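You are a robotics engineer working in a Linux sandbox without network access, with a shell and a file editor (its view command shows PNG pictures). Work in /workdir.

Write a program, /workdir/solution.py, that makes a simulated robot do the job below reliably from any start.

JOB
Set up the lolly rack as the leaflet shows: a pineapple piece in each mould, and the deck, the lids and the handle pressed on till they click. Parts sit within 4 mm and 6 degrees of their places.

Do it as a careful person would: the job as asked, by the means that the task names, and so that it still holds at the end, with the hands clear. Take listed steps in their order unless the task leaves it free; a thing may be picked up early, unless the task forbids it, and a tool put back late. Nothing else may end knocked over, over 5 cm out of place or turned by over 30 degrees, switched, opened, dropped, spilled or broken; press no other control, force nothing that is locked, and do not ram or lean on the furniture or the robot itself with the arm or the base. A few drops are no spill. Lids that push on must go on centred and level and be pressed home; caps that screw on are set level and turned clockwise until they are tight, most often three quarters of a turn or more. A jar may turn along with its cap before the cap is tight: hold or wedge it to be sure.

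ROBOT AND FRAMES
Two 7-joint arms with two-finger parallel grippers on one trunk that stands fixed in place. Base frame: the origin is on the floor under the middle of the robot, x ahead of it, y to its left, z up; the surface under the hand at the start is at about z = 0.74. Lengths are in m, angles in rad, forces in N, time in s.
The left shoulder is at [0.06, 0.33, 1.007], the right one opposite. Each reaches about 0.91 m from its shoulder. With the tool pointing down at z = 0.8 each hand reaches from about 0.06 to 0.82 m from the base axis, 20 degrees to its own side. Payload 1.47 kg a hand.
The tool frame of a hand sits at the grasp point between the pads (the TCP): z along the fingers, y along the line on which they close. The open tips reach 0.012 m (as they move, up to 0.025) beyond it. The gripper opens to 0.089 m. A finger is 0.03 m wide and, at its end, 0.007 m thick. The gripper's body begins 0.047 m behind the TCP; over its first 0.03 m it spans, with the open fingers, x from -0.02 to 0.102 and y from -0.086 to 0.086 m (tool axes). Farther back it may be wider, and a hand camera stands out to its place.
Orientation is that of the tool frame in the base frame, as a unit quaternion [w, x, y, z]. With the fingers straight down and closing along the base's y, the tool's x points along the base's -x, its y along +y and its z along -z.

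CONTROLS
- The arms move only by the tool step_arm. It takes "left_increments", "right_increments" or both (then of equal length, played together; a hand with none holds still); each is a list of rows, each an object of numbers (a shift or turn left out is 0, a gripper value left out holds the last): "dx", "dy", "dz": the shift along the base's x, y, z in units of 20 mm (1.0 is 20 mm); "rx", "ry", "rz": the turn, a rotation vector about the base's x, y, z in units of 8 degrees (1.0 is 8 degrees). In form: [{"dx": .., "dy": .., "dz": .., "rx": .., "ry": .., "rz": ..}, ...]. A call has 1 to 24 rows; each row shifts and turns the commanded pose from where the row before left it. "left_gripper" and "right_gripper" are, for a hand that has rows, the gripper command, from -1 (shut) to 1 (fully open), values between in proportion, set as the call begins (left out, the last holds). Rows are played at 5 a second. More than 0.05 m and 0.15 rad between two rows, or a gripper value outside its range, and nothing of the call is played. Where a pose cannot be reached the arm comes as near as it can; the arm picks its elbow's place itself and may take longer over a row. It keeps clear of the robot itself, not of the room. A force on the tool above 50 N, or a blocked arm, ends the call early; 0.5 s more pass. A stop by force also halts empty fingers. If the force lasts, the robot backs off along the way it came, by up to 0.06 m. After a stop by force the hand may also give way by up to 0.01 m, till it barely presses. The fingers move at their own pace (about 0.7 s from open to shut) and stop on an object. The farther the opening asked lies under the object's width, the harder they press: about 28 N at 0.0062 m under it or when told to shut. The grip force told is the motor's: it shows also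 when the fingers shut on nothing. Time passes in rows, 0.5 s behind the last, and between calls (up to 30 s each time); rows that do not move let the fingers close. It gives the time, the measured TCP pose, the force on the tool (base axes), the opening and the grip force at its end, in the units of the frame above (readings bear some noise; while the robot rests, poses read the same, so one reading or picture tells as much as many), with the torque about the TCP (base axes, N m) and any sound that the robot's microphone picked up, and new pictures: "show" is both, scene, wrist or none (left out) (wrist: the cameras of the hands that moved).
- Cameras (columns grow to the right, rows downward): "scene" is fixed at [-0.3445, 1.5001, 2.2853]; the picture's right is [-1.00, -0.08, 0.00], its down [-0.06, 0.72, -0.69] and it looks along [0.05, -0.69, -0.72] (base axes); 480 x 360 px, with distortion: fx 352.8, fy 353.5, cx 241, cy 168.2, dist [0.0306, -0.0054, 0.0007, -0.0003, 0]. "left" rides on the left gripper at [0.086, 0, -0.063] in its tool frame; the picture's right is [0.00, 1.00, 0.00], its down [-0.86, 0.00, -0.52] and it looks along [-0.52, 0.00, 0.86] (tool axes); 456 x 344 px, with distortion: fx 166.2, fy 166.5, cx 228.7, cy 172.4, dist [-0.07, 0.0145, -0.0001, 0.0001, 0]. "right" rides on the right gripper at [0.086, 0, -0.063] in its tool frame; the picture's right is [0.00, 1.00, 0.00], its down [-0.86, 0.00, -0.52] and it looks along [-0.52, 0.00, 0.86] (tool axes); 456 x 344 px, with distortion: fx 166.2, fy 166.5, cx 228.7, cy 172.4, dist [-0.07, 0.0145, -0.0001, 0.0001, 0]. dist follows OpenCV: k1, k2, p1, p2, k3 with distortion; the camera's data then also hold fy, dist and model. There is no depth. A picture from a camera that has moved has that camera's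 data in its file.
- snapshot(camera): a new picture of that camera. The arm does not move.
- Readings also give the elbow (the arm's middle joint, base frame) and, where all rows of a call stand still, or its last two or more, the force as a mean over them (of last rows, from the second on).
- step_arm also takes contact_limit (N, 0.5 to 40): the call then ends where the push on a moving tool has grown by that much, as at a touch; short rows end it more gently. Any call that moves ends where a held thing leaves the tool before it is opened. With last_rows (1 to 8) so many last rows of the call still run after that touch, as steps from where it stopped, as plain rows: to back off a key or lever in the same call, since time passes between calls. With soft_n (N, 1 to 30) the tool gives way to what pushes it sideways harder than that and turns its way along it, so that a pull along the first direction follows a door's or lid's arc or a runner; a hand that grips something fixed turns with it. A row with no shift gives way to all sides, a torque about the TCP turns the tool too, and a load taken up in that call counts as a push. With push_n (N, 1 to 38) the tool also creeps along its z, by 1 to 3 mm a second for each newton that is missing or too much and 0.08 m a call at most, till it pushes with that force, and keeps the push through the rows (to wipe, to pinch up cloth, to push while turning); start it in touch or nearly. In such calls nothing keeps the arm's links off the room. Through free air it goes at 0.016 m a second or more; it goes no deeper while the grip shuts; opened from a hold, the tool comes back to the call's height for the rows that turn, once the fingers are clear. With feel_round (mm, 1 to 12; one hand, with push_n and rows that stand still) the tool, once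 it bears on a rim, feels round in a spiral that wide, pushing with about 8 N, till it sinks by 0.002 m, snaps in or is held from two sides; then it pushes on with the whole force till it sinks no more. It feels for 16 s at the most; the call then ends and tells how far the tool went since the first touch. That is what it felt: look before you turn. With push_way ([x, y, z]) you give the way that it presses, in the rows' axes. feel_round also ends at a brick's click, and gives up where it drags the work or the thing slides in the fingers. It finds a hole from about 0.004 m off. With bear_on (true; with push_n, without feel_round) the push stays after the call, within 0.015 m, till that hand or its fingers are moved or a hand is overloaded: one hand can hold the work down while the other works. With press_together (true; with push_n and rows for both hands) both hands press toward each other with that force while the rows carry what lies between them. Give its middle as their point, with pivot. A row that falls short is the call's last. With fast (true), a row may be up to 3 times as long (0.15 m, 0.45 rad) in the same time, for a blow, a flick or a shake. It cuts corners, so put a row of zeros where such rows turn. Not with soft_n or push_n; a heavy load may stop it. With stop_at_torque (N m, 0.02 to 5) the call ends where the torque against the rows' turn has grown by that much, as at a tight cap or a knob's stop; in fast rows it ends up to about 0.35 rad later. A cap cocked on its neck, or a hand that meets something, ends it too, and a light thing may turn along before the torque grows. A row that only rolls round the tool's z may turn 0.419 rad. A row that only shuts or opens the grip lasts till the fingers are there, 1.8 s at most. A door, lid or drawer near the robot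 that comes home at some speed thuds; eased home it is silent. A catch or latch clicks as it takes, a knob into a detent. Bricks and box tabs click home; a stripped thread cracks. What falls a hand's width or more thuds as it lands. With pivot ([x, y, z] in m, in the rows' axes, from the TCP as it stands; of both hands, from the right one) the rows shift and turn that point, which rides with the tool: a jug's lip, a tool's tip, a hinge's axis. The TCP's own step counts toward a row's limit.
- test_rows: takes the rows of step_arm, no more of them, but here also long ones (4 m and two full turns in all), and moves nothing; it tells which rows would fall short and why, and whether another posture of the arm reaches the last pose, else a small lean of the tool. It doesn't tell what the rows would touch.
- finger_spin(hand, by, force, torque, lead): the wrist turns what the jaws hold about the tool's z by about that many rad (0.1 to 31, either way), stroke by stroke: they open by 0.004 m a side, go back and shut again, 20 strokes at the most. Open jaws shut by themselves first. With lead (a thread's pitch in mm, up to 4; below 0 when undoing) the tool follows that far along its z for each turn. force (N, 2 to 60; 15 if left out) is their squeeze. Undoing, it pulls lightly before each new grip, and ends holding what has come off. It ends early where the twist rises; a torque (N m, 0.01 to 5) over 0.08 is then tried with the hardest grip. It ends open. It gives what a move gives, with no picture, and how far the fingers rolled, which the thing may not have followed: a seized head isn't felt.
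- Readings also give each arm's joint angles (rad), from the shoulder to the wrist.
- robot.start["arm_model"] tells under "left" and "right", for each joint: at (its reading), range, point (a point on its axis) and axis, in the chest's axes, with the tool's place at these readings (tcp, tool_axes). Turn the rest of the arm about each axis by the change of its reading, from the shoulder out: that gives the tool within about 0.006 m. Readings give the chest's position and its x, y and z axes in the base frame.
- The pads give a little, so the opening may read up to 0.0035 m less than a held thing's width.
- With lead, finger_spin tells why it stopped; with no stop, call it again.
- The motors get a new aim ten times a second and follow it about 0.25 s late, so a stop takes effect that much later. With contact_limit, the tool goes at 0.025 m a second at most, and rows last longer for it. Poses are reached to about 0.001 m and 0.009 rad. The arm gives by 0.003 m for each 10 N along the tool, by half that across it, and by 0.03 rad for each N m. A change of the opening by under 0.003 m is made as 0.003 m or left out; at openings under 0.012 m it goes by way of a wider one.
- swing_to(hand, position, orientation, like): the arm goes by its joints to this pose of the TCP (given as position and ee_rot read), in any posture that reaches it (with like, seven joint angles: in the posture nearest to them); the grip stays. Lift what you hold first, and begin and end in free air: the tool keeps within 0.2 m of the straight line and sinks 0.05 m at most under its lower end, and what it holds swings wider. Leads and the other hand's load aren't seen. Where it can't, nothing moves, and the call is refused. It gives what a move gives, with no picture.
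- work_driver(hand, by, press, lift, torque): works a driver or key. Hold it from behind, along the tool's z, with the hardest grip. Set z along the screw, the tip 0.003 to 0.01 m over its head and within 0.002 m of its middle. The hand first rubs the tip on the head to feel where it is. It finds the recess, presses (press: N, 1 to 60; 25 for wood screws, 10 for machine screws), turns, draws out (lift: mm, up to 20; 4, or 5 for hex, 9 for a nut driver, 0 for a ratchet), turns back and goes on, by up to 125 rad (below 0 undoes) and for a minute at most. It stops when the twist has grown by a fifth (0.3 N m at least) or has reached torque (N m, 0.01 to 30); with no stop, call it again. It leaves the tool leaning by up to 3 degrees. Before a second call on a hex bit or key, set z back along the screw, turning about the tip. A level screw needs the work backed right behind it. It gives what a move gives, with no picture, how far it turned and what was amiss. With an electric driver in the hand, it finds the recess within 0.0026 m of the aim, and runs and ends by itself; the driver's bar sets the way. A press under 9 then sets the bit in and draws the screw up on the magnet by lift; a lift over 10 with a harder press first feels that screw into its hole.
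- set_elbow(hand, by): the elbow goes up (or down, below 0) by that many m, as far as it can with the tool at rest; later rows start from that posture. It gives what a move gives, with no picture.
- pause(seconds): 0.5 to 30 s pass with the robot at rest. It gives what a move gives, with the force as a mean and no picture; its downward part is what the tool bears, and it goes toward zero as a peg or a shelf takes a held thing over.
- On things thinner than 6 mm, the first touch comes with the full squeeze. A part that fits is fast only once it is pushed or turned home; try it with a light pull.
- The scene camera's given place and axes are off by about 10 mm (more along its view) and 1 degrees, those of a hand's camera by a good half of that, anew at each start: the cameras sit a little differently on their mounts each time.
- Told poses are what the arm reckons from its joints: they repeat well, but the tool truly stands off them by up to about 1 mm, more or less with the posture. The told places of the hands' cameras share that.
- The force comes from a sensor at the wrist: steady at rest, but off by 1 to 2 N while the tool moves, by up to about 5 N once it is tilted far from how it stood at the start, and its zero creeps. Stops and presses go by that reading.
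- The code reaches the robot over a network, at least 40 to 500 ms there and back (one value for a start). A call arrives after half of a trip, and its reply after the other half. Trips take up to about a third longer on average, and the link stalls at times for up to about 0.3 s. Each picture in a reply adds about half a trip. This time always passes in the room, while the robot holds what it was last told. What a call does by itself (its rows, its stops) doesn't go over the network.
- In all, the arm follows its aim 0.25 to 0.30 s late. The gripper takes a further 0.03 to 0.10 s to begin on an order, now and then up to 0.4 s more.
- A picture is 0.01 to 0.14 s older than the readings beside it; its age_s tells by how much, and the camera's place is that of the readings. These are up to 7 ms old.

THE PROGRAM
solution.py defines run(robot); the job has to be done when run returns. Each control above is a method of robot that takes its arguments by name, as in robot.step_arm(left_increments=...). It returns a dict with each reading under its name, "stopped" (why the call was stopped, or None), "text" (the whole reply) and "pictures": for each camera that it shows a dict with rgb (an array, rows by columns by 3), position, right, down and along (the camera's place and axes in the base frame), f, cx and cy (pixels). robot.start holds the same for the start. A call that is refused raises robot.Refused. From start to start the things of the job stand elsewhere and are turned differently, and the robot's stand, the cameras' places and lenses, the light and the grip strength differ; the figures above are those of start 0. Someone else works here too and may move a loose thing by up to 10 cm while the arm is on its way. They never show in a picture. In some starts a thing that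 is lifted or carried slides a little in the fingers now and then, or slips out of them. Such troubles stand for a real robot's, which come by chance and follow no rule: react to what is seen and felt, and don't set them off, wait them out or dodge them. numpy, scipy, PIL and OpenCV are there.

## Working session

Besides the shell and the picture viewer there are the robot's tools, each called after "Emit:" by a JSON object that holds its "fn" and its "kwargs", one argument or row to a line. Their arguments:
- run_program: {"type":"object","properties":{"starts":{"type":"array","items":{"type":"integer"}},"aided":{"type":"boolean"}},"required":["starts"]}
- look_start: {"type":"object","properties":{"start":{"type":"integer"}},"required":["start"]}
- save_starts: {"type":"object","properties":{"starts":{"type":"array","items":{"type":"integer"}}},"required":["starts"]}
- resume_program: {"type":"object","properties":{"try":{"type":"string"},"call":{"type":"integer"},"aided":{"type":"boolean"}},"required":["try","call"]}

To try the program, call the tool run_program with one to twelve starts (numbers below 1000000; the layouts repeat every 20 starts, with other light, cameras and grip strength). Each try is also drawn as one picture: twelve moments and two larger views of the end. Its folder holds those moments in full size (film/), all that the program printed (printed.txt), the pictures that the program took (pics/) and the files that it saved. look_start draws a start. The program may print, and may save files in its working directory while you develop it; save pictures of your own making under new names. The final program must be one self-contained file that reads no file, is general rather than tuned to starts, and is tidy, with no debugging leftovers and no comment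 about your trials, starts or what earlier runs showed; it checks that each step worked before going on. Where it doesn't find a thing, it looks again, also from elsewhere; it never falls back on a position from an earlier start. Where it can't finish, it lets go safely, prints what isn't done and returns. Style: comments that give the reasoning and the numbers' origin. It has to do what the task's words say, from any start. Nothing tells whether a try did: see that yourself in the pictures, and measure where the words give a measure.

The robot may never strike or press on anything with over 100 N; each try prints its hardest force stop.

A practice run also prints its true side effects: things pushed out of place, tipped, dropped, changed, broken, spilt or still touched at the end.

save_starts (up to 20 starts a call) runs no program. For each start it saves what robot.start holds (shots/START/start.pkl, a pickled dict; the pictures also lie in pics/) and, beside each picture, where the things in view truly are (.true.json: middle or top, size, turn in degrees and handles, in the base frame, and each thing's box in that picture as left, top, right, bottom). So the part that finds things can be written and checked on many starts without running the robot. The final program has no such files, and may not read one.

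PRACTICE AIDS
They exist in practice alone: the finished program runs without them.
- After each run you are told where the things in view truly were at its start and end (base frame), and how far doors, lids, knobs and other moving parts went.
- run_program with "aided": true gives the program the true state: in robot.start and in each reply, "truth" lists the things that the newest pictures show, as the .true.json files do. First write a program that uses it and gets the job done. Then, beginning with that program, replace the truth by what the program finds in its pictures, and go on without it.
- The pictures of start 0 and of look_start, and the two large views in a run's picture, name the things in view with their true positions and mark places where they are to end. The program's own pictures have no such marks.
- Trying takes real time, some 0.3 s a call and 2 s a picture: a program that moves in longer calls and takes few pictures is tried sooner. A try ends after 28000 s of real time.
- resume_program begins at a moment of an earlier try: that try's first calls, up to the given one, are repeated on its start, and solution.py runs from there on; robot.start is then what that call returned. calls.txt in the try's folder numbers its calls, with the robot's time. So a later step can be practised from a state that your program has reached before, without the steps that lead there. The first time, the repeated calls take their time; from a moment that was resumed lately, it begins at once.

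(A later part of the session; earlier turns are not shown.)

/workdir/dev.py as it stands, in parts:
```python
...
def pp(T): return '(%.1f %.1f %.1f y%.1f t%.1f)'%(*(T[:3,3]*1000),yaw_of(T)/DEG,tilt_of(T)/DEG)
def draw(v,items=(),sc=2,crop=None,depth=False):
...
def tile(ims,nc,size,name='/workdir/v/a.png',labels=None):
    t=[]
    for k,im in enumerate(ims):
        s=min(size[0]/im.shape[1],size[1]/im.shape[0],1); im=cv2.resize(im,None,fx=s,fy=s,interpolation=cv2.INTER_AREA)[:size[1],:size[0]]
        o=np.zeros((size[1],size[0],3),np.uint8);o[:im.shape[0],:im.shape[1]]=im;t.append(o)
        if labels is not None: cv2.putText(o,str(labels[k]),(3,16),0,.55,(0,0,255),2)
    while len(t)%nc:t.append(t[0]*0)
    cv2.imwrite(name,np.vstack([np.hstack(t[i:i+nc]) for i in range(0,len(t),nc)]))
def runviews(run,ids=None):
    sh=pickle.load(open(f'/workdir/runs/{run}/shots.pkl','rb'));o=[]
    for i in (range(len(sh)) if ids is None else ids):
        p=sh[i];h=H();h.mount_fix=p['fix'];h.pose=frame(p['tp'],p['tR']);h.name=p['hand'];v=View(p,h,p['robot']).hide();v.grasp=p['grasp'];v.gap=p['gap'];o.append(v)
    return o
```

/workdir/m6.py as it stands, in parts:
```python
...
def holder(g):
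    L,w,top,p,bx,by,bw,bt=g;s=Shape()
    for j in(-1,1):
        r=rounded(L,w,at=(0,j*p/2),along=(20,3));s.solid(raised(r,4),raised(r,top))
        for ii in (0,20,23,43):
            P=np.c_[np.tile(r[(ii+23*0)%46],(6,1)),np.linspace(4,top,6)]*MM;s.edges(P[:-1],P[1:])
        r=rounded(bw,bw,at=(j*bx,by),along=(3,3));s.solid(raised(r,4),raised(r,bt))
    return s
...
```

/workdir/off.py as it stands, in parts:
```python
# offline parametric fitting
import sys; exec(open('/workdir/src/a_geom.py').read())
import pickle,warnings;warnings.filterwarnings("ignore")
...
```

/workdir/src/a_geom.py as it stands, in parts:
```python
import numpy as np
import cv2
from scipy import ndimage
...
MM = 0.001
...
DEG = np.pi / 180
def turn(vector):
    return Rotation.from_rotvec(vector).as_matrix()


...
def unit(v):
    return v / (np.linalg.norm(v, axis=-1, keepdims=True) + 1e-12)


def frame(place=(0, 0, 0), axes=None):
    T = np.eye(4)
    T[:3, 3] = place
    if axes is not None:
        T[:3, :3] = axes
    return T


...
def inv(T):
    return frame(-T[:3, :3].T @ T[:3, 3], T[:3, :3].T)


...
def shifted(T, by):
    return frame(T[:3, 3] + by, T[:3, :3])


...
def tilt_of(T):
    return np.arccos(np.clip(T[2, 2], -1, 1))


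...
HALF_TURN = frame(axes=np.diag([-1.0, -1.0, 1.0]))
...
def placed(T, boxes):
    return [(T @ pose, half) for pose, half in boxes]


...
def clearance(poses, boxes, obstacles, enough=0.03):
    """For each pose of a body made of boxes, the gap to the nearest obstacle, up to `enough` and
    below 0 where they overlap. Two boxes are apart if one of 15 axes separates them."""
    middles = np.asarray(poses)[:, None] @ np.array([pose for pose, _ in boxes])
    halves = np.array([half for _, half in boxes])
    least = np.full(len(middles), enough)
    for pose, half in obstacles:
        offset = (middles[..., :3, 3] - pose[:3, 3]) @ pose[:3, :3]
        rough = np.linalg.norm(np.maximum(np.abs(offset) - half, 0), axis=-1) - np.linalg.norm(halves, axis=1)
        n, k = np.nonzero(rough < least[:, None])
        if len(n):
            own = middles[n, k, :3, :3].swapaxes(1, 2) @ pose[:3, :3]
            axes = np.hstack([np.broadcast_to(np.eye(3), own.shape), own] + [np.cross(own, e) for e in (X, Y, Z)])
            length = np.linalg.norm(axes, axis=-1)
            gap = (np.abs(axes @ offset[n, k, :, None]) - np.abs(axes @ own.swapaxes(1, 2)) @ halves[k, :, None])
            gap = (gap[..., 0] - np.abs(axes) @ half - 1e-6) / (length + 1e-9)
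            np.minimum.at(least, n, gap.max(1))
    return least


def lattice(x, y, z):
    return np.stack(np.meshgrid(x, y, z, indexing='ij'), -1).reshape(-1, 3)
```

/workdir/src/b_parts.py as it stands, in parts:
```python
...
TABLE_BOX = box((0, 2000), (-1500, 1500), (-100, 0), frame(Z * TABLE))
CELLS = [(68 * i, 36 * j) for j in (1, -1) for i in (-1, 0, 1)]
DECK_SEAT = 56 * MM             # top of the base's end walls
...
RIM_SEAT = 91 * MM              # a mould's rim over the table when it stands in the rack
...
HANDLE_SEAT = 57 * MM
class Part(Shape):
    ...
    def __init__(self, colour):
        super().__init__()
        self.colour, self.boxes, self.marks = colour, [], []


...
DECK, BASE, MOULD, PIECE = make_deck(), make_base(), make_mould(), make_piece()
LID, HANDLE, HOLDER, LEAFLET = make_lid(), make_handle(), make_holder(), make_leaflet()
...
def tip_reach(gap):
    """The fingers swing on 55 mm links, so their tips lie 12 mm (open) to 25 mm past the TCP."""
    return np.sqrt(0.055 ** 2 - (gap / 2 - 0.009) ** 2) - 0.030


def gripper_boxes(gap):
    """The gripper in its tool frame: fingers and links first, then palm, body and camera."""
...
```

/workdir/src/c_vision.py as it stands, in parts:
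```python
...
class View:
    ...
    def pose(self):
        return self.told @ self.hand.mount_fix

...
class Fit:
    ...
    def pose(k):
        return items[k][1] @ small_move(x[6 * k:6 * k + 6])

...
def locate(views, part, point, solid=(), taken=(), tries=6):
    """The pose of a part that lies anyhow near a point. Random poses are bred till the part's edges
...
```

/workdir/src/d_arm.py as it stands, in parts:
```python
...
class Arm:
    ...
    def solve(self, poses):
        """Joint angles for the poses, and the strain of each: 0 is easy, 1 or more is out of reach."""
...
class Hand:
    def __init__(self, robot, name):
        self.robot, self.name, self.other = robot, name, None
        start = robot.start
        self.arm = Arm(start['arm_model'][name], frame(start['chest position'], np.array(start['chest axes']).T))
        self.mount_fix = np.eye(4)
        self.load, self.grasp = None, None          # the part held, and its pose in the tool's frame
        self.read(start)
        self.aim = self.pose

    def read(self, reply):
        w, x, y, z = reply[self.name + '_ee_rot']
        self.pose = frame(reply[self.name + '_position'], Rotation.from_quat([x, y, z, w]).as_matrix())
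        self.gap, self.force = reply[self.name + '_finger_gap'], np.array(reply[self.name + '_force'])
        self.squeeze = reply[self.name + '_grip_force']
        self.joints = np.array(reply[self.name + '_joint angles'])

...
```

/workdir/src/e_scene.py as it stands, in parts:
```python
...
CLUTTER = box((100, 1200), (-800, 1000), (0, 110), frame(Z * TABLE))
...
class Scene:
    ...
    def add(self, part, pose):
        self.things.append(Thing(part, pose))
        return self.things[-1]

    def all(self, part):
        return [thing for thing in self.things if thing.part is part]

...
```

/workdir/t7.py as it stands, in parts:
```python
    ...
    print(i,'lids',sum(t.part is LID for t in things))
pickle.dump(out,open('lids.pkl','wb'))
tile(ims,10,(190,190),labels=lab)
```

View /workdir/v/a.png

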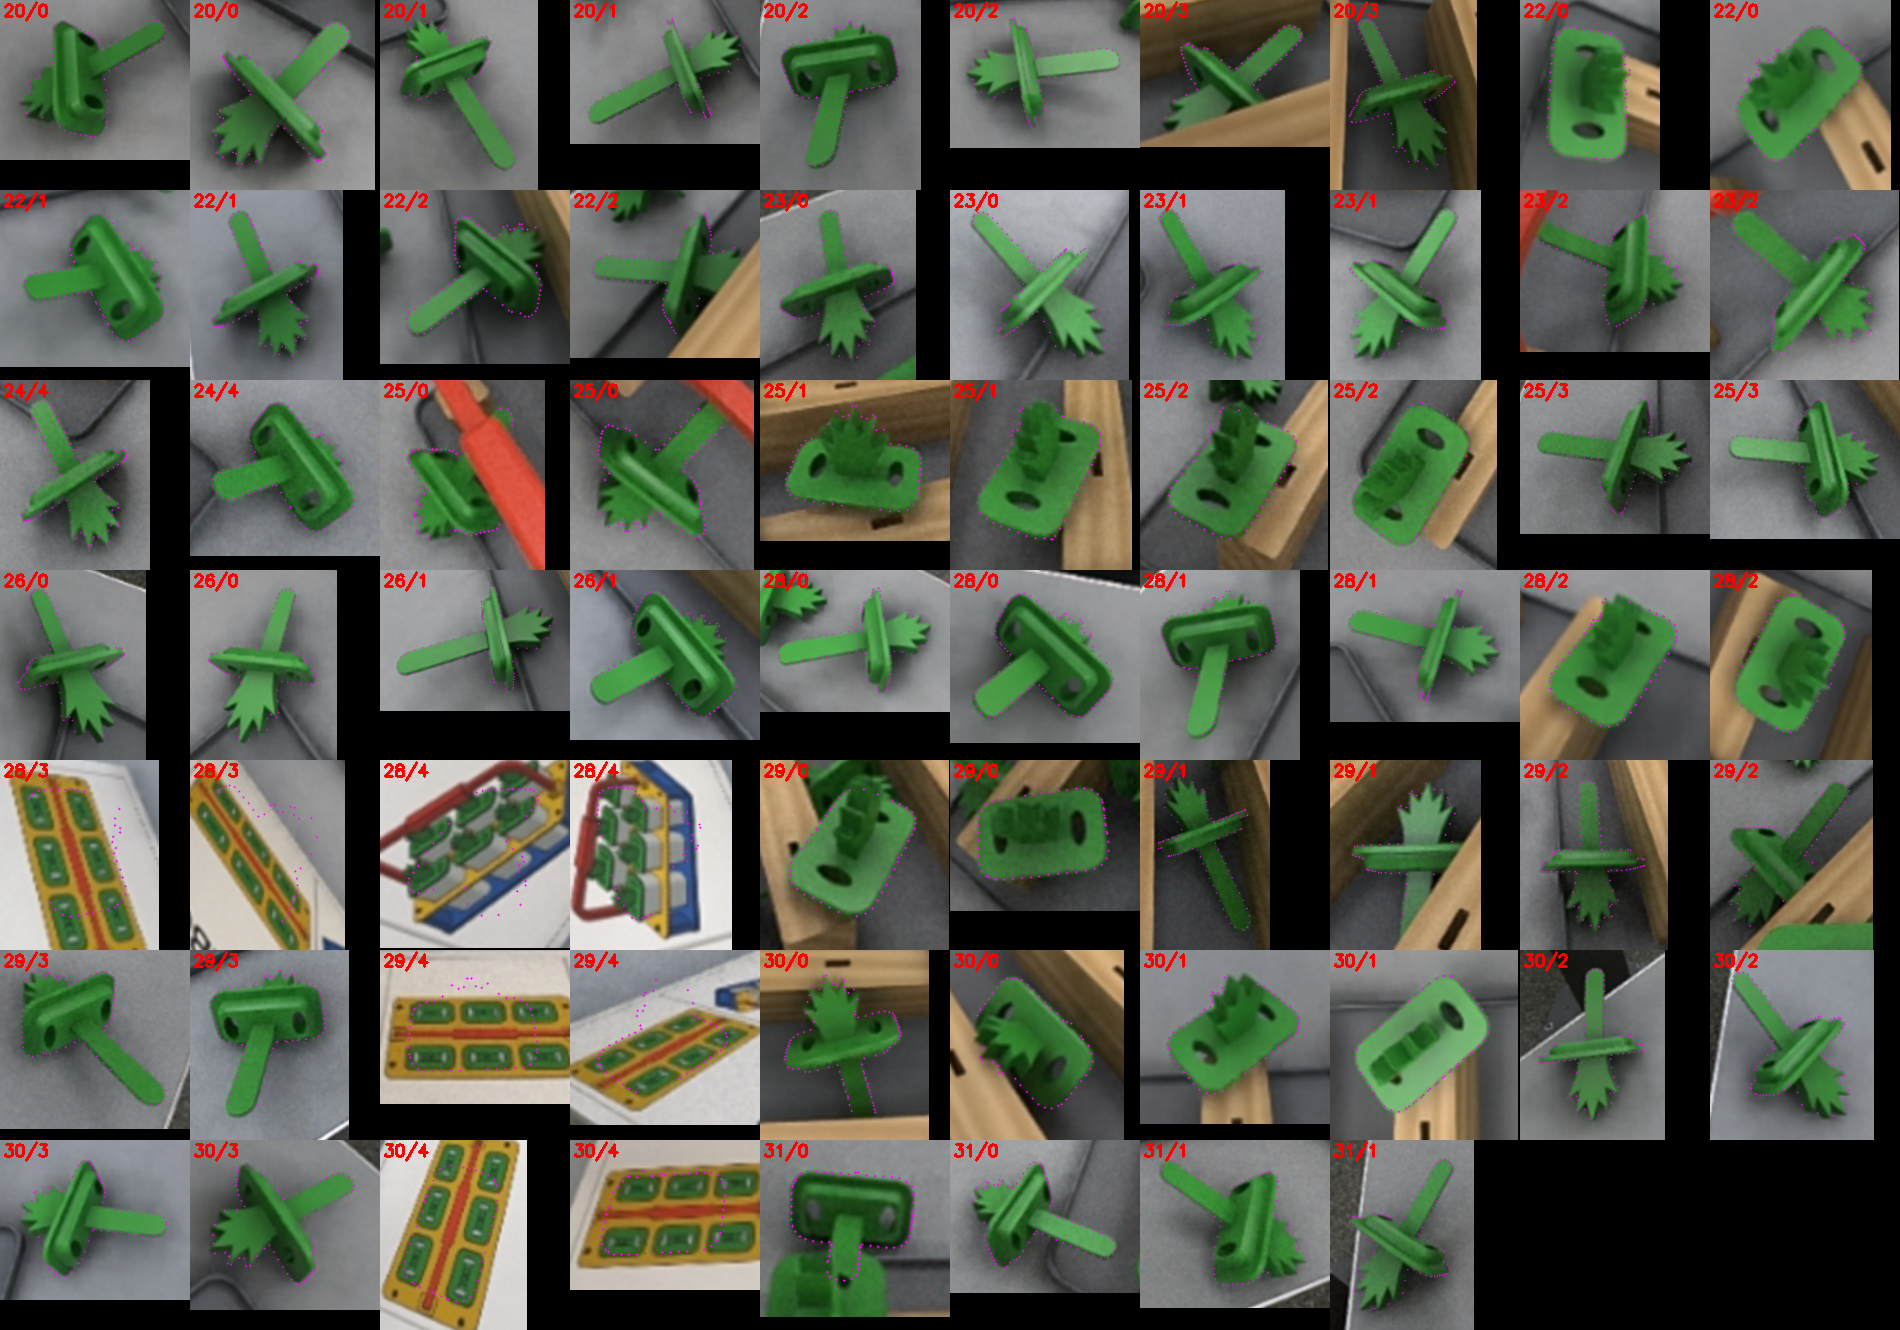

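```bash
cd /workdir
cat > src/f_grasp.py <<'E'


# ------------------------------------------------------------------------------------------------
# Choosing grasps
# ------------------------------------------------------------------------------------------------

HOVER = 0.05        # a hand comes and goes straight along its fingers for this far


def backed(poses, by):
    return poses @ frame(-Z * by)


def lifted(poses, by):
    return frame(Z * by) @ poses


class Grips:
    """Tool poses, in a part's frame, that pinch the same two faces: the fingertips go `depth` past
    each of the points, coming along `way` turned about the closing axis by each of the angles.
    Only `final` grips hold a part so that it can be put in its place."""

    def __init__(self, part, points, closing, way, angles, width, depth, spare, cost=0.0, final=True):
        self.width, self.opening, self.final = width * MM, (width + 2 * spare) * MM, final
        poses, costs = [], []
        for rank, point in enumerate(np.atleast_2d(points) * MM):
            for angle in angles:
                z = turn(closing * angle * DEG) @ way
                for y in (closing, -closing):
                    poses.append(frame(point + z * (depth * MM - tip_reach(self.width)), np.c_[np.cross(y, z), y, z]))
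                    costs.append(cost + 0.1 * rank + 0.6 * (angle / 45) ** 2 * (1 if final else 0.3))
        if not final:
            poses, costs = poses + [HALF_TURN @ T for T in poses], costs * 2
        free = np.min([clearance(backed(np.array(poses), by), gripper_boxes(gap), part.boxes) for gap, by in
                       [(self.width + 0.003, 0), (self.opening, 0), (self.opening, 0.02)]], 0) > 0.001
        self.poses, self.costs = np.array(poses)[free], np.array(costs)[free]
        part.grips.append(self)


TILTS = range(-60, 61, 10)
Grips(DECK, (0, 0, 21), Y, -Z, (0,), 8, 15.5, 12)
Grips(MOULD, (0, 0, -1), Y, -Z, TILTS, 32, 12, 5)
Grips(MOULD, (0, 0, -1), X, -Z, TILTS, 54, 12, 6, cost=1.5)
Grips(PIECE, (0, 0, 16), X, -Z, (0,), 24, 11, 7)
Grips(PIECE, (0, 0, 12), X, -Z, (-30, -15, 15, 30), 24, 4, 7, cost=0.5)
Grips(LID, [(0, 0, 15), (0, 0, 22)], Y, -Z, TILTS, 10, 8, 7)
Grips(LID, (0, 0, 1.5), X, Y, range(-75, 76, 15), 58, 9, 7, final=False)
Grips(LID, [(0, 0, -28), (0, 0, -40)], X, Y, range(-60, 91, 15), 12, 5, 6, cost=1, final=False)
Grips(LID, [(0, -12, -1.5), (12, -12, -1.5), (-12, -12, -1.5)], Z, Y, (0,), 9, 5.5, 5, cost=1.2, final=False)
Grips(LID, (-20, 0, -1.5), Z, X, (-45, -30, -15, 0, 15, 30, 45), 9, 3, 5, cost=1.2, final=False)
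Grips(LID, [(0, 0, -28), (0, 0, -40)], Y, X, range(-90, 61, 15), 2.5, 8, 7, cost=1, final=False)
Grips(LID, (-8, 0, 1.5), Y, X, range(-45, 46, 15), 36, 6, 6, cost=1, final=False)
Grips(HANDLE, (0, 0, 95), Y, -Z, TILTS, 15, 9, 10)
# How far each part is lifted straight out of its place, and lowered straight into the rack.
DECK.rise, MOULD.rise, PIECE.rise, LID.rise, HANDLE.rise = 0.04, 0.1, 0.03, 0.065, 0.045


def effort(hand, poses, grips, obstacles, out):
    """What it costs a hand to pinch or let go at these poses, and to carry the part along `out`;
    infinite where it cannot."""
    obstacles = obstacles + [TABLE_BOX]
    room = np.where(poses[:, 2, 2] < -0.3, 0.008, 0)
    for T, gap in ([(backed(poses, by), grips.opening) for by in (0, 0.012, 0.028, HOVER)] +
                   [(frame(share * out) @ poses, grips.width) for share in (0, 0.25, 0.6, 1)]):
        free = room > 0.001
        room[free] = np.minimum(room[free], clearance(T[free].reshape(-1, 4, 4), gripper_boxes(gap), obstacles, 0.008))
    cost, free = np.full(len(poses), np.inf), room > 0.001
    if free.any():
        ends = np.vstack([poses[free], backed(poses[free], HOVER), frame(out) @ poses[free]])
        strain = hand.arm.solve(ends)[1].reshape(3, -1).max(0)
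        cost[free] = np.where(strain < 0.97, 1.5 * strain ** 2 + 2 * (1 - room[free] / 0.008) ** 2, np.inf)
    return cost


def ways_out(thing, obstacles):
    """Straight up if nothing lies over the thing; else the slanting ways that are free."""
    slants = [turn(Z * yaw * DEG) @ turn(X * lean * DEG) @ Z for lean in (30, 55, 75) for yaw in range(0, 360, 30)]
    free = []
    for out in np.array([Z] + slants) * thing.part.rise:
        room = clearance([shifted(thing.pose, s * out) for s in np.linspace(0, 1.3, 9)], thing.part.boxes, obstacles)
        if room.min() > min(room[0], 0.004) - 0.002:
            free.append(out)
            if out[2] == thing.part.rise:
                break
    return free[:8]


class Grasp:
    """A hand's pose in a part's frame, with what it costs to use it."""

    def __init__(self, hand, grips, pose, cost, **more):
        self.hand, self.grips, self.pose, self.cost = hand, grips, pose, cost
        vars(self).update(more)


def takings(hand, thing, obstacles):
    """The grasps by which a hand can take a thing from where it is, the best first."""
    found = []
    for out in ways_out(thing, obstacles):
        for grips in thing.part.grips:
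            costs = grips.costs + effort(hand, thing.pose @ grips.poses, grips, obstacles, out)
            found += [Grasp(hand, grips, grips.poses[k], costs[k], thing=thing, out=out)
                      for k in np.flatnonzero(np.isfinite(costs))]
    return sorted(found, key=lambda grasp: grasp.cost)


def leavings(hand, part, grips, poses, goals, obstacles):
    """For each of these grasps, the cost of bringing the part to each goal and to its twin."""
    twins = np.array([T for goal in goals for T in (goal, goal @ HALF_TURN)])
    costs = effort(hand, (twins @ poses[:, None]).reshape(-1, 4, 4), grips, obstacles, Z * part.rise)
    return costs.reshape(len(poses), -1) + (0 if grips.final else np.inf)


def final_grasps(hand, part, goals, obstacles):
    """The grasps with which a hand can put a part in one of its places, the best first."""
    found = []
    for grips in (grips for grips in part.grips if grips.final):
        costs = leavings(hand, part, grips, grips.poses, goals, obstacles).min(1)
        found += [Grasp(hand, grips, grips.poses[k], costs[k] + grips.costs[k]) for k in np.flatnonzero(np.isfinite(costs))]
    return sorted(found, key=lambda grasp: grasp.cost)


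MEETING_TURNS = [(turn(Z * yaw * DEG) @ turn(X * swing * DEG) @ turn(-Y * lean * DEG), (abs(yaw) + abs(swing) + lean) / 150)
                 for yaw in (0, -30, 30) for swing in (0, -20, 20) for lean in (0, 25)]


def meetings(part, held, finals, over, obstacles):
    """Ways to pass a part on to the other hand: (cost, that hand's grasp, the part's pose), the best
    first. The hands meet in a V, each from its own side, low over a point well inside the table."""
    def room(a, gap_a, b, gap_b):
        return clearance(np.array([backed(a.pose, by) for by in (0, 0.02, HOVER)]), gripper_boxes(gap_a),
                         placed(b.pose, gripper_boxes(gap_b))).min()

    found, tried = [], 0
    places = over + lattice((0, -0.07), (0, 0.1, 0.2), (0.19, 0.25))
    for final in finals:
        gap = min(room(final, final.grips.opening, held, held.grips.width), room(held, held.grips.opening, final, final.grips.width))
        if gap < 0.004:
            continue
        down, across = unit(held.pose[:3, 2] + final.pose[:3, 2] + 1e-3 * held.pose[:3, 0]), unit(held.pose[:3, 2] - final.pose[:3, 2])
        side = Y * final.hand.side
        upright = np.c_[side, -Z, np.cross(side, -Z)] @ np.linalg.inv(np.c_[across, down, np.cross(across, down)])
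        upright = Rotation.from_matrix(upright).as_matrix()
        poses = np.array([frame(place, axes @ upright) for axes, _ in MEETING_TURNS for place in places])
        costs = np.add.outer([cost for _, cost in MEETING_TURNS], 4 * np.linalg.norm(places - over, axis=1)).ravel()
        costs += final.cost + 2 * (1 - min(gap / 0.015, 1)) ** 2
        for grasp in (held, final):
            strain = grasp.hand.arm.solve(backed(poses @ grasp.pose, HOVER / 2))[1]
            free = clearance(poses @ grasp.pose, gripper_boxes(grasp.grips.opening), obstacles) > 0.025
            costs += np.where(free & (strain < 0.8), 2 * strain ** 2, np.inf)
        costs[clearance(poses, part.boxes, obstacles) < 0.025] = np.inf
        found += [(costs[k], final, poses[k]) for k in np.argsort(costs)[:3] if np.isfinite(costs[k])]
        tried += 1
        if found and tried >= 4:
            break
    return sorted(found, key=lambda meeting: meeting[0])
E
python - <<'E'
s=open('/workdir/src/b_parts.py').read()
s=s.replace("self.colour, self.boxes, self.marks = colour, [], []","self.colour, self.boxes, self.marks, self.grips = colour, [], [], []")
open('/workdir/src/b_parts.py','w').write(s)
s=open('/workdir/src/d_arm.py').read()
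s=s.replace("        self.mount_fix = np.eye(4)\n","        self.side = np.sign(self.arm.shoulder[1])\n        self.mount_fix = np.eye(4)\n")
open('/workdir/src/d_arm.py','w').write(s)
s=open('/workdir/src/a_geom.py').read()
s=s.replace("    middles = np.asarray(poses)[:, None] @","    middles = np.reshape(poses, (-1, 1, 4, 4)) @")
open('/workdir/src/a_geom.py','w').write(s)
s=open('/workdir/src/f_grasp.py').read()
s=s.replace("T[free].reshape(-1, 4, 4)","T[free]")
open('/workdir/src/f_grasp.py','w').write(s)
E
cat > t8.py <<'E'
from dev import *
print([len(g.poses) for p in (DECK,MOULD,PIECE,LID,HANDLE) for g in p.grips])
D=pickle.load(open('lids.pkl','rb'))
for i,T in D.items():
    class R: start=pickle.load(open(f'shots/{i-20}/start.pkl','rb'))
    s=Scene(R)
    for n,P in T: s.add(globals()[n],P)
    base=s.all(BASE)[0];s.all(DECK)[0].pose=lifted(base.pose,DECK_SEAT);holder=s.all(HOLDER)[0]
    cells=[base.pose@frame((x*MM,y*MM,RIM_SEAT)) for x,y in CELLS]
    for c in cells:s.add(MOULD,c)
    t0=time.time()
    F={h:final_grasps(h,LID,cells,s.obstacles()) for h in (s.left,s.right)}
    print(i,'finals',[(len(f),round(f[0].cost,2) if f else None) for f in F.values()],'%.1fs'%(time.time()-t0))
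    for lid in s.all(LID):
        o='   %s out%d'%(pp(lid.pose),len(ways_out(lid,s.obstacles(lid))));t0=time.time()
        for h in (s.left,s.right):
            G=takings(h,lid,s.obstacles(lid));o+=' | %s %d'%(h.name[0],len(G))
            for g in G[:1]:
                M=meetings(LID,g,F[h.other],holder.pose[:3,3],s.obstacles(lid)+[CLUTTER])
                o+=' g%d c%.1f tilt%d'%(LID.grips.index(g.grips),g.cost,180-tilt_of(lid.pose@g.pose)/DEG)
                if g.grips.final:o+=' direct %.1f'%leavings(h,LID,g.grips,g.pose[None],cells,s.obstacles(lid)).min()
                o+=' meet %s'%('%.1f'%M[0][0] if M else None)
        print(o,'%.1fs'%(time.time()-t0))
    hd=s.all(HANDLE)[0]
    for c in cells:s.add(LID,c)
    for h in (s.left,s.right):
        G=takings(h,hd,s.obstacles(hd));c=[(g.cost+leavings(h,HANDLE,g.grips,g.pose[None],[lifted(base.pose,HANDLE_SEAT)],s.obstacles(hd)).min(),180-tilt_of(g.pose)/DEG) for g in G]
        print('   handle',h.name,len(G),np.round(min(c),1) if c else None)
E
python t8.py
```

```text
[2, 26, 26, 2, 8, 32, 44, 68, 12, 12, 64, 28, 20]
20 finals [(32, np.float64(0.04)), (32, np.float64(0.22))] 0.3s
   (480.4 -13.4 801.0 y-85.4 t1.4) out1 | l 25 g0 c0.0 tilt1 direct 0.0 meet None | r 30 g0 c0.0 tilt1 direct 0.7 meet None 0.4s
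   (570.3 -5.9 800.9 y-85.6 t0.8) out1 | l 22 g0 c0.0 tilt0 direct 0.0 meet None | r 24 g0 c0.0 tilt0 direct 0.7 meet None 0.4s
   (536.2 -287.9 757.6 y170.8 t111.7) out1 | l 4 g2 c2.3 tilt23 meet 1.0 | r 34 g1 c0.2 tilt6 meet 0.8 0.6s
   (396.4 -202.6 758.1 y-86.5 t94.0) out1 | l 36 g1 c0.0 tilt3 meet 2.7 | r 18 g1 c0.0 tilt3 meet 2.7 0.6s
   (359.8 -88.8 757.6 y-4.7 t112.0) out1 | l 32 g1 c0.2 tilt7 meet 1.1 | r 41 g1 c0.2 tilt7 meet 0.8 0.6s
   (532.8 -138.2 762.2 y28.3 t96.7) out1 | l 2 g3 c1.7 tilt6 meet None | r 1 g3 c1.7 tilt6 meet None 0.2s
   handle left 9 [ 0.4 30. ]
   handle right 15 [ 0.5 40. ]
22 finals [(32, np.float64(0.04)), (30, np.float64(0.14))] 0.3s
   (529.8 -68.7 800.9 y-91.6 t0.3) out1 | l 21 g0 c0.0 tilt0 direct 0.0 meet None | r 27 g0 c0.0 tilt0 direct 0.3 meet None 0.4s
   (619.9 -71.3 801.0 y-91.8 t0.6) out1 | l 15 g0 c0.3 tilt20 direct 0.0 meet None | r 23 g0 c0.0 tilt0 direct 0.3 meet None 0.4s
   (617.4 -153.3 800.8 y-91.6 t1.0) out1 | l 8 g0 c0.7 tilt39 direct 0.2 meet None | r 28 g0 c0.0 tilt0 direct 0.3 meet None 0.4s
   (537.7 -272.1 800.5 y11.1 t2.8) out1 | l 6 g1 c1.0 tilt43 meet None | r 27 g0 c0.0 tilt2 direct 0.3 meet None 0.4s
   (401.5 -153.3 758.2 y2.6 t111.9) out1 | l 38 g1 c0.1 tilt6 meet 1.0 | r 42 g1 c0.1 tilt6 meet 0.8 0.6s
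   (479.8 -191.1 762.7 y118.5 t93.8) out1 | l 24 g2 c1.2 tilt11 meet 0.9 | r 12 g2 c1.0 tilt3 meet 1.3 0.6s
   handle left 1 [ 2.3 60. ]
   handle right 13 [ 0.4 30. ]
23 finals [(32, np.float64(0.04)), (30, np.float64(0.04))] 0.3s
   (471.4 -168.6 800.3 y-90.1 t0.9) out1 | l 19 g0 c0.0 tilt10 direct 0.4 meet None | r 28 g0 c0.0 tilt0 direct 0.0 meet None 0.4s
   (561.1 -168.7 800.9 y-90.2 t1.7) out1 | l 11 g0 c0.4 tilt30 direct 0.0 meet None | r 29 g0 c0.0 tilt1 direct 0.0 meet None 0.4s
   (471.1 -250.8 800.2 y-90.0 t0.3) out1 | l 12 g0 c0.3 tilt20 direct 0.0 meet None | r 30 g0 c0.0 tilt0 direct 0.0 meet None 0.4s
   (392.8 -280.1 758.6 y-97.6 t98.7) out1 | l 24 g1 c0.6 tilt6 meet 0.8 | r 12 g1 c1.1 tilt6 meet 0.8 0.6s
   (378.4 -395.6 758.0 y-107.1 t111.7) out1 | l 1 g2 c2.5 tilt51 meet 0.8 | r 11 g1 c0.2 tilt8 meet 1.1 0.6s
   (671.0 -294.1 762.5 y-82.8 t117.2) out8 | l 0 | r 5 g1 c1.2 tilt12 meet 0.8 2.0s
   handle left 2 [ 2. 50.]
   handle right 20 [0. 0.]
24 finals [(32, np.float64(0.04)), (32, np.float64(0.26))] 0.3s
   (575.7 -113.9 799.5 y-89.0 t1.6) out1 | l 16 g0 c0.2 tilt21 direct 0.0 meet None | r 29 g0 c0.0 tilt1 direct 1.0 meet None 0.4s
   (665.6 -112.9 799.3 y-89.3 t0.6) out1 | l 7 g0 c0.9 tilt39 direct 0.2 meet None | r 22 g0 c0.0 tilt10 direct 0.8 meet None 0.5s
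   (666.6 -195.0 799.4 y-89.2 t0.7) out1 | l 4 g0 c1.7 tilt50 direct 0.4 meet None | r 25 g0 c0.0 tilt0 direct 1.0 meet None 0.4s
   (667.5 -276.7 799.7 y-89.0 t2.0) out1 | l 0 | r 35 g0 c0.0 tilt2 direct 1.0 meet None 0.3s
   (494.5 -352.6 757.7 y157.3 t111.8) out1 | l 0 | r 30 g1 c0.1 tilt6 meet 0.9 0.4s
   handle left 0 None
   handle right 9 [ 1.9 40. ]
25 finals [(32, np.float64(0.04)), (26, np.float64(0.37))] 0.3s
   (519.4 31.9 799.9 y-90.0 t1.4) out1 | l 25 g0 c0.0 tilt1 direct 0.0 meet None | r 24 g0 c0.0 tilt1 direct inf meet None 0.4s
   (609.4 32.0 799.6 y-90.2 t1.8) out1 | l 21 g0 c0.0 tilt1 direct 0.0 meet None | r 17 g0 c0.1 tilt8 direct 1.1 meet None 0.4s
   (718.6 -113.3 760.5 y99.0 t118.3) out8 | l 0 | r 0 1.6s
   (542.9 -42.7 797.9 y-112.9 t5.9) out1 | l 20 g0 c0.0 tilt13 direct 0.4 meet None | r 20 g0 c0.0 tilt5 direct inf meet None 0.4s
   (501.8 -146.4 799.7 y91.6 t2.0) out1 | l 19 g0 c0.0 tilt11 direct 0.4 meet None | r 29 g0 c0.0 tilt1 direct inf meet None 0.4s
   (442.1 -46.9 757.3 y73.8 t97.8) out1 | l 32 g1 c0.7 tilt7 meet 1.3 | r 34 g1 c0.2 tilt7 meet 0.8 0.6s
   handle left 7 [ 0.8 40. ]
   handle right 11 [ 1. 50.]
26 finals [(32, np.float64(0.04)), (30, np.float64(0.17))] 0.3s
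   (520.6 -68.3 799.8 y-89.7 t1.5) out1 | l 23 g0 c0.0 tilt1 direct 0.0 meet None | r 30 g0 c0.0 tilt1 direct 0.4 meet None 0.4s
   (610.6 -68.2 799.9 y-90.1 t1.4) out1 | l 15 g0 c0.3 tilt20 direct 0.0 meet None | r 23 g0 c0.0 tilt1 direct 0.4 meet None 0.4s
   (610.7 -150.0 799.8 y-90.0 t1.3) out1 | l 8 g0 c0.6 tilt40 direct 0.2 meet None | r 26 g0 c0.0 tilt1 direct 0.4 meet None 0.4s
   (610.6 -231.8 799.9 y-89.9 t0.9) out1 | l 5 g0 c1.3 tilt49 direct 0.4 meet None | r 35 g0 c0.0 tilt0 direct 0.4 meet None 0.4s
   (453.1 -290.4 757.9 y130.5 t96.1) out1 | l 0 | r 34 g1 c0.0 tilt6 meet 2.7 0.4s
   (452.3 -186.9 757.8 y-93.2 t105.5) out1 | l 30 g1 c0.5 tilt14 meet 1.0 | r 34 g1 c0.5 tilt14 meet 0.8 0.6s
   handle left 3 [ 1.7 50. ]
   handle right 15 [ 0.5 40. ]
28 finals [(32, np.float64(0.04)), (30, np.float64(0.04))] 0.3s
   (427.5 -57.8 800.3 y-85.8 t0.8) out1 | l 27 g0 c0.0 tilt0 direct 0.0 meet None | r 33 g0 c0.0 tilt0 direct 0.0 meet None 0.5s
   (517.3 -51.5 800.3 y-86.2 t0.8) out1 | l 21 g0 c0.0 tilt0 direct 0.0 meet None | r 27 g0 c0.0 tilt0 direct 0.0 meet None 0.5s
   (522.9 -133.2 799.9 y-86.0 t1.3) out1 | l 16 g0 c0.0 tilt9 direct 0.4 meet None | r 27 g0 c0.0 tilt1 direct 0.0 meet None 0.5s
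   (314.1 -135.8 757.9 y51.6 t111.5) out1 | l 32 g1 c0.1 tilt6 meet 0.8 | r 35 g1 c0.2 tilt6 meet 0.8 0.6s
   (332.8 -222.0 757.7 y-139.6 t112.1) out1 | l 23 g1 c0.1 tilt7 meet 0.8 | r 38 g1 c0.3 tilt7 meet 0.9 0.7s
   (512.8 -220.1 799.8 y-91.6 t1.3) out1 | l 10 g0 c0.4 tilt28 direct 0.0 meet None | r 28 g0 c0.0 tilt1 direct 0.0 meet None 0.4s
   handle left 9 [ 0.3 30. ]
   handle right 19 [ 0.1 10. ]
29 finals [(32, np.float64(0.04)), (28, np.float64(0.38))] 0.3s
   (531.4 -48.7 800.6 y-85.0 t1.1) out1 | l 25 g0 c0.0 tilt1 direct 0.0 meet None | r 31 g0 c0.0 tilt1 direct inf meet None 0.5s
   (621.0 -40.8 800.5 y-85.7 t1.6) out1 | l 18 g0 c0.2 tilt11 direct 0.4 meet None | r 24 g0 c0.0 tilt8 direct 1.1 meet None 0.5s
   (569.0 -219.7 799.0 y47.2 t4.5) out1 | l 0 | r 26 g0 c0.0 tilt4 direct inf meet None 0.3s
   (583.1 -150.8 761.4 y32.8 t72.0) out1 | l 2 g3 c2.7 tilt17 meet None | r 1 g3 c2.7 tilt17 meet None 0.3s
   (500.3 -210.0 765.3 y-171.9 t118.9) out1 | l 12 g4 c1.4 tilt66 meet 2.1 | r 16 g5 c1.5 tilt59 meet 1.2 0.7s
   (409.5 -143.6 757.7 y65.7 t111.8) out1 | l 33 g1 c0.1 tilt6 meet 1.3 | r 38 g1 c0.1 tilt6 meet 0.8 0.6s
   handle left 3 [ 1.4 50. ]
   handle right 11 [ 1.4 50. ]
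30 finals [(32, np.float64(0.04)), (28, np.float64(0.41))] 0.3s
   (580.9 -62.4 800.5 y-87.8 t1.4) out1 | l 21 g0 c0.0 tilt11 direct 0.4 meet None | r 28 g0 c0.0 tilt1 direct inf meet None 0.4s
   (670.9 -59.2 800.7 y-88.3 t1.5) out1 | l 7 g0 c0.7 tilt31 direct 0.0 meet None | r 20 g0 c0.3 tilt18 direct 0.2 meet None 0.4s
   (621.3 -141.9 779.4 y102.0 t49.9) out1 | l 0 | r 0 0.1s
   (587.6 -268.9 799.8 y-139.2 t1.9) out1 | l 0 | r 36 g0 c0.0 tilt1 direct inf meet None 0.3s
   (441.1 -140.3 757.8 y52.6 t112.0) out1 | l 20 g1 c0.2 tilt7 meet 1.3 | r 45 g1 c0.1 tilt7 meet 0.8 0.5s
   (492.3 -283.5 758.2 y-98.2 t95.1) out1 | l 18 g2 c1.3 tilt39 meet 1.2 | r 18 g1 c0.8 tilt24 meet 0.8 0.6s
   handle left 0 None
   handle right 2 [ 2.5 50. ]
31 finals [(32, np.float64(0.04)), (32, np.float64(0.06))] 0.3s
   (421.6 -17.6 799.7 y-89.8 t0.7) out1 | l 28 g0 c0.0 tilt0 direct 0.0 meet None | r 30 g0 c0.0 tilt0 direct 0.1 meet None 0.4s
   (511.5 -17.8 800.0 y-90.3 t1.2) out1 | l 23 g0 c0.0 tilt1 direct 0.0 meet None | r 25 g0 c0.0 tilt1 direct 0.1 meet None 0.4s
   (511.3 -99.7 799.9 y-90.0 t1.1) out1 | l 20 g0 c0.0 tilt1 direct 0.0 meet None | r 30 g0 c0.0 tilt1 direct 0.1 meet None 0.4s
   (336.7 -212.5 757.7 y-97.2 t111.6) out1 | l 27 g1 c0.1 tilt6 meet 0.9 | r 15 g1 c0.3 tilt8 meet 1.1 0.5s
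   (284.6 -94.6 757.5 y137.6 t111.9) out1 | l 35 g1 c0.2 tilt6 meet 0.9 | r 7 g1 c0.3 tilt8 meet 1.1 0.5s
   handle left 11 [ 0.1 20. ]
   handle right 18 [ 0.2 20. ]
```

```bash
cd /workdir && python - <<'E'
s=open('/workdir/src/f_grasp.py').read()
a=s.index("class Grips:");b=s.index("# How far each part is lifted")
s=s[:a]+'''class Grips:
    """Tool poses, in a part's frame, that pinch the same two faces: the fingertips go `depth` past
    each of the points, coming along `way` turned about the closing axis by each of the angles.
    Only `final` grips hold a part so that it can be put in its place; the others serve to get at
    a part that lies badly, so they are also tried with the pads off centre."""

    def __init__(self, part, points, closing, way, angles, width, depth, spare, cost=0.0, final=True):
        self.width, self.opening, self.final = width * MM, (width + 2 * spare) * MM, final
        poses, costs = [], []
        for (rank, point), angle, off, y in product(enumerate(np.atleast_2d(points)), angles,
                                                    (0,) if final else (0, -7, 7), (closing, -closing)):
            z = turn(closing * angle * DEG) @ way
            x = np.cross(y, z)
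            poses.append(frame((point + off * x + depth * z) * MM - z * tip_reach(self.width), np.c_[x, y, z]))
            costs.append(cost + 0.15 * rank ** 2 + abs(off) / 20 + (angle / (58 if final else 100)) ** 2)
        if not final:
            poses, costs = poses + [HALF_TURN @ T for T in poses], costs * 2
        free = np.min([clearance(backed(np.array(poses), by), gripper_boxes(gap), part.boxes) for gap, by in
                       [(self.width + 0.003, 0), (self.opening, 0), (self.opening, 0.02)]], 0) > 0.001
        self.poses, self.costs = np.array(poses)[free], np.array(costs)[free]
        part.grips.append(self)


TILTS, STICK = range(-60, 61, 10), [(0, 0, -30), (0, 0, -42)]
Grips(DECK, (0, 0, 21), Y, -Z, (0,), 8, 15.5, 12)
Grips(MOULD, (0, 0, -1), Y, -Z, TILTS, 32, 12, 5)
Grips(MOULD, (0, 0, -1), X, -Z, TILTS, 54, 12, 6, cost=1.5)
Grips(PIECE, (0, 0, 16), X, -Z, (0,), 24, 11, 7)
Grips(PIECE, (0, 0, 12), X, -Z, (-30, -15, 15, 30), 24, 4, 7, cost=0.5)
Grips(LID, [(0, 0, 15), (0, 0, 22), (0, 0, 28)], Y, -Z, TILTS, 10, 8, 7)
Grips(LID, (0, 0, 1.5), X, Y, range(-80, 81, 10), 58, 9, 6, final=False)
Grips(LID, STICK, X, Y, range(-60, 91, 15), 12, 5, 6, cost=1, final=False)
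Grips(LID, STICK, Y, X, range(-90, 61, 15), 2.5, 8, 7, cost=1, final=False)
Grips(LID, (-8, 0, 1.5), Y, X, range(-45, 46, 15), 36, 6, 6, cost=1, final=False)
Grips(LID, (0, -12, -1.5), Z, Y, (0,), 9, 5.5, 5, cost=1.2, final=False)
Grips(LID, (-20, 0, -1.5), Z, X, range(-45, 46, 15), 9, 3, 5, cost=1.2, final=False)
Grips(HANDLE, (0, 0, 95), Y, -Z, TILTS, 15, 9, 10)
'''+s[b:]
open('/workdir/src/f_grasp.py','w').write(s)
s=open('/workdir/src/a_geom.py').read()
s=s.replace("import numpy as np\n","from itertools import product\n\nimport numpy as np\n",1)
open('/workdir/src/a_geom.py','w').write(s)
E
cat > t9.py <<'E'
from dev import *
print([len(g.poses) for p in (DECK,MOULD,PIECE,LID,HANDLE) for g in p.grips])
D=pickle.load(open('lids.pkl','rb'))
for i,T in D.items():
    class R: start=pickle.load(open(f'shots/{i-20}/start.pkl','rb'))
    s=Scene(R)
    for n,P in T: s.add(globals()[n],P)
    base=s.all(BASE)[0];s.all(DECK)[0].pose=lifted(base.pose,DECK_SEAT);holder=s.all(HOLDER)[0]
    cells=[base.pose@frame((x*MM,y*MM,RIM_SEAT)) for x,y in CELLS]
    for c in cells:s.add(MOULD,c)
    F={h:final_grasps(h,LID,cells,s.obstacles()) for h in (s.left,s.right)}
    s.things=[t for t in s.things if not(t.part is LID and tilt_of(t.pose)<.3)]
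    for lid in s.all(LID):
        if i not in (20,23,25,29,30):continue
        o='%d %s out%d'%(i,pp(lid.pose),len(ways_out(lid,s.obstacles(lid))));t0=time.time()
        for h in (s.left,s.right):
            G=takings(h,lid,s.obstacles(lid));o+=' | %s %d'%(h.name[0],len(G))
            for g in G[:1]:
                M=meetings(LID,g,F[h.other],holder.pose[:3,3],s.obstacles(lid)+[CLUTTER])
                o+=' g%d c%.1f tilt%d'%(LID.grips.index(g.grips),g.cost,180-tilt_of(lid.pose@g.pose)/DEG)
                o+=' meet %s'%('%.1f'%M[0][0] if M else None)
        print(o,'%.1fs'%(time.time()-t0))
E
python t9.py
```

```text
[2, 26, 26, 2, 8, 58, 204, 200, 184, 84, 12, 36, 20]
20 (536.2 -287.9 757.6 y170.8 t111.7) out1 | l 12 g2 c2.2 tilt38 meet 1.1 | r 97 g1 c0.1 tilt1 meet 0.8 0.5s
20 (396.4 -202.6 758.1 y-86.5 t94.0) out1 | l 97 g1 c0.0 tilt3 meet 2.7 | r 44 g1 c0.0 tilt3 meet 2.7 0.6s
20 (359.8 -88.8 757.6 y-4.7 t112.0) out1 | l 97 g1 c0.1 tilt2 meet 1.2 | r 120 g1 c0.1 tilt2 meet 0.8 0.5s
20 (532.8 -138.2 762.2 y28.3 t96.7) out1 | l 4 g5 c1.7 tilt6 meet None | r 2 g5 c1.7 tilt6 meet None 0.3s
23 (392.8 -280.1 758.6 y-97.6 t98.7) out1 | l 81 g1 c0.4 tilt11 meet 0.8 | r 36 g1 c0.0 tilt1 meet 0.8 0.5s
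23 (378.4 -395.6 758.0 y-107.1 t111.7) out1 | l 9 g1 c1.7 tilt71 meet None | r 40 g1 c0.1 tilt1 meet 0.8 0.4s
23 (671.0 -294.1 762.5 y-82.8 t117.2) out8 | l 0 | r 16 g1 c1.2 tilt7 meet 0.9 1.4s
25 (718.6 -113.3 760.5 y99.0 t118.3) out8 | l 0 | r 0 1.0s
25 (442.1 -46.9 757.3 y73.8 t97.8) out1 | l 91 g1 c0.4 tilt2 meet 1.3 | r 98 g1 c0.4 tilt2 meet 0.8 0.4s
29 (583.1 -150.8 761.4 y32.8 t72.0) out1 | l 0 | r 0 0.1s
29 (500.3 -210.0 765.3 y-171.9 t118.9) out1 | l 37 g6 c1.4 tilt66 meet 2.1 | r 47 g5 c1.2 tilt31 meet None 0.4s
29 (409.5 -143.6 757.7 y65.7 t111.8) out1 | l 105 g1 c0.0 tilt1 meet 1.3 | r 112 g1 c0.0 tilt1 meet 0.8 0.5s
30 (621.3 -141.9 779.4 y102.0 t49.9) out1 | l 0 | r 3 g1 c0.7 tilt8 meet None 0.2s
30 (441.1 -140.3 757.8 y52.6 t112.0) out1 | l 67 g1 c0.1 tilt2 meet 1.3 | r 135 g1 c0.1 tilt2 meet 0.8 0.5s
30 (492.3 -283.5 758.2 y-98.2 t95.1) out1 | l 55 g1 c1.0 tilt44 meet 1.6 | r 68 g1 c0.0 tilt5 meet 2.8 0.5s
```

```bash
cd /workdir && cat > lv.py <<'E'
from dev import *
ims=[];lab=[]
for i,k in ((20,3),(29,1),(30,0),(25,0)):
    run='013_start%d'%i;sh=pickle.load(open(f'runs/{run}/shots.pkl','rb'))
    ids=[j for j,p in enumerate(sh) if p['tag']=='clump%d'%k]
    for v in runviews(run,ids): ims.append(draw(v,(),1)); lab.append(i)
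tile(ims,4,(456,344),labels=lab)
D=pickle.load(open('lids.pkl','rb'))
for i in (20,29,30,25):
    h=[P for n,P in D[i] if n=='HOLDER'][0]
    print(i,[(n,pp(inv(h)@P)) for n,P in D[i] if n=='LEAFLET' or n=='LID' and tilt_of(P)>.3])
E
python lv.py
```

```text
20 [('LEAFLET', '(-267.9 214.4 0.9 y-2.8 t0.5)'), ('LID', '(195.8 -11.8 16.7 y-103.9 t111.8)'), ('LID', '(99.2 -144.0 16.1 y-1.2 t93.5)'), ('LID', '(-17.2 -171.0 15.3 y80.5 t111.9)'), ('LID', '(46.4 -2.8 21.4 y113.5 t96.9)')]
29 [('LEAFLET', '(-306.8 219.3 0.2 y-5.2 t0.2)'), ('LID', '(24.4 -2.4 21.1 y117.7 t71.9)'), ('LID', '(75.9 -90.2 24.6 y-87.1 t118.9)'), ('LID', '(1.7 -174.7 16.7 y150.5 t111.6)')]
30 [('LEAFLET', '(-229.2 205.1 -0.6 y3.8 t0.1)'), ('LID', '(-1.3 -7.6 38.7 y-170.2 t49.9)'), ('LID', '(-9.9 -187.6 17.2 y140.4 t112.1)'), ('LID', '(135.2 -141.9 17.5 y-10.4 t95.1)')]
25 [('LEAFLET', '(-242.2 222.7 1.1 y-8.2 t0.2)'), ('LID', '(63.9 154.1 20.3 y-171.3 t118.2)'), ('LID', '(-3.6 -122.1 17.0 y163.6 t97.8)')]
```

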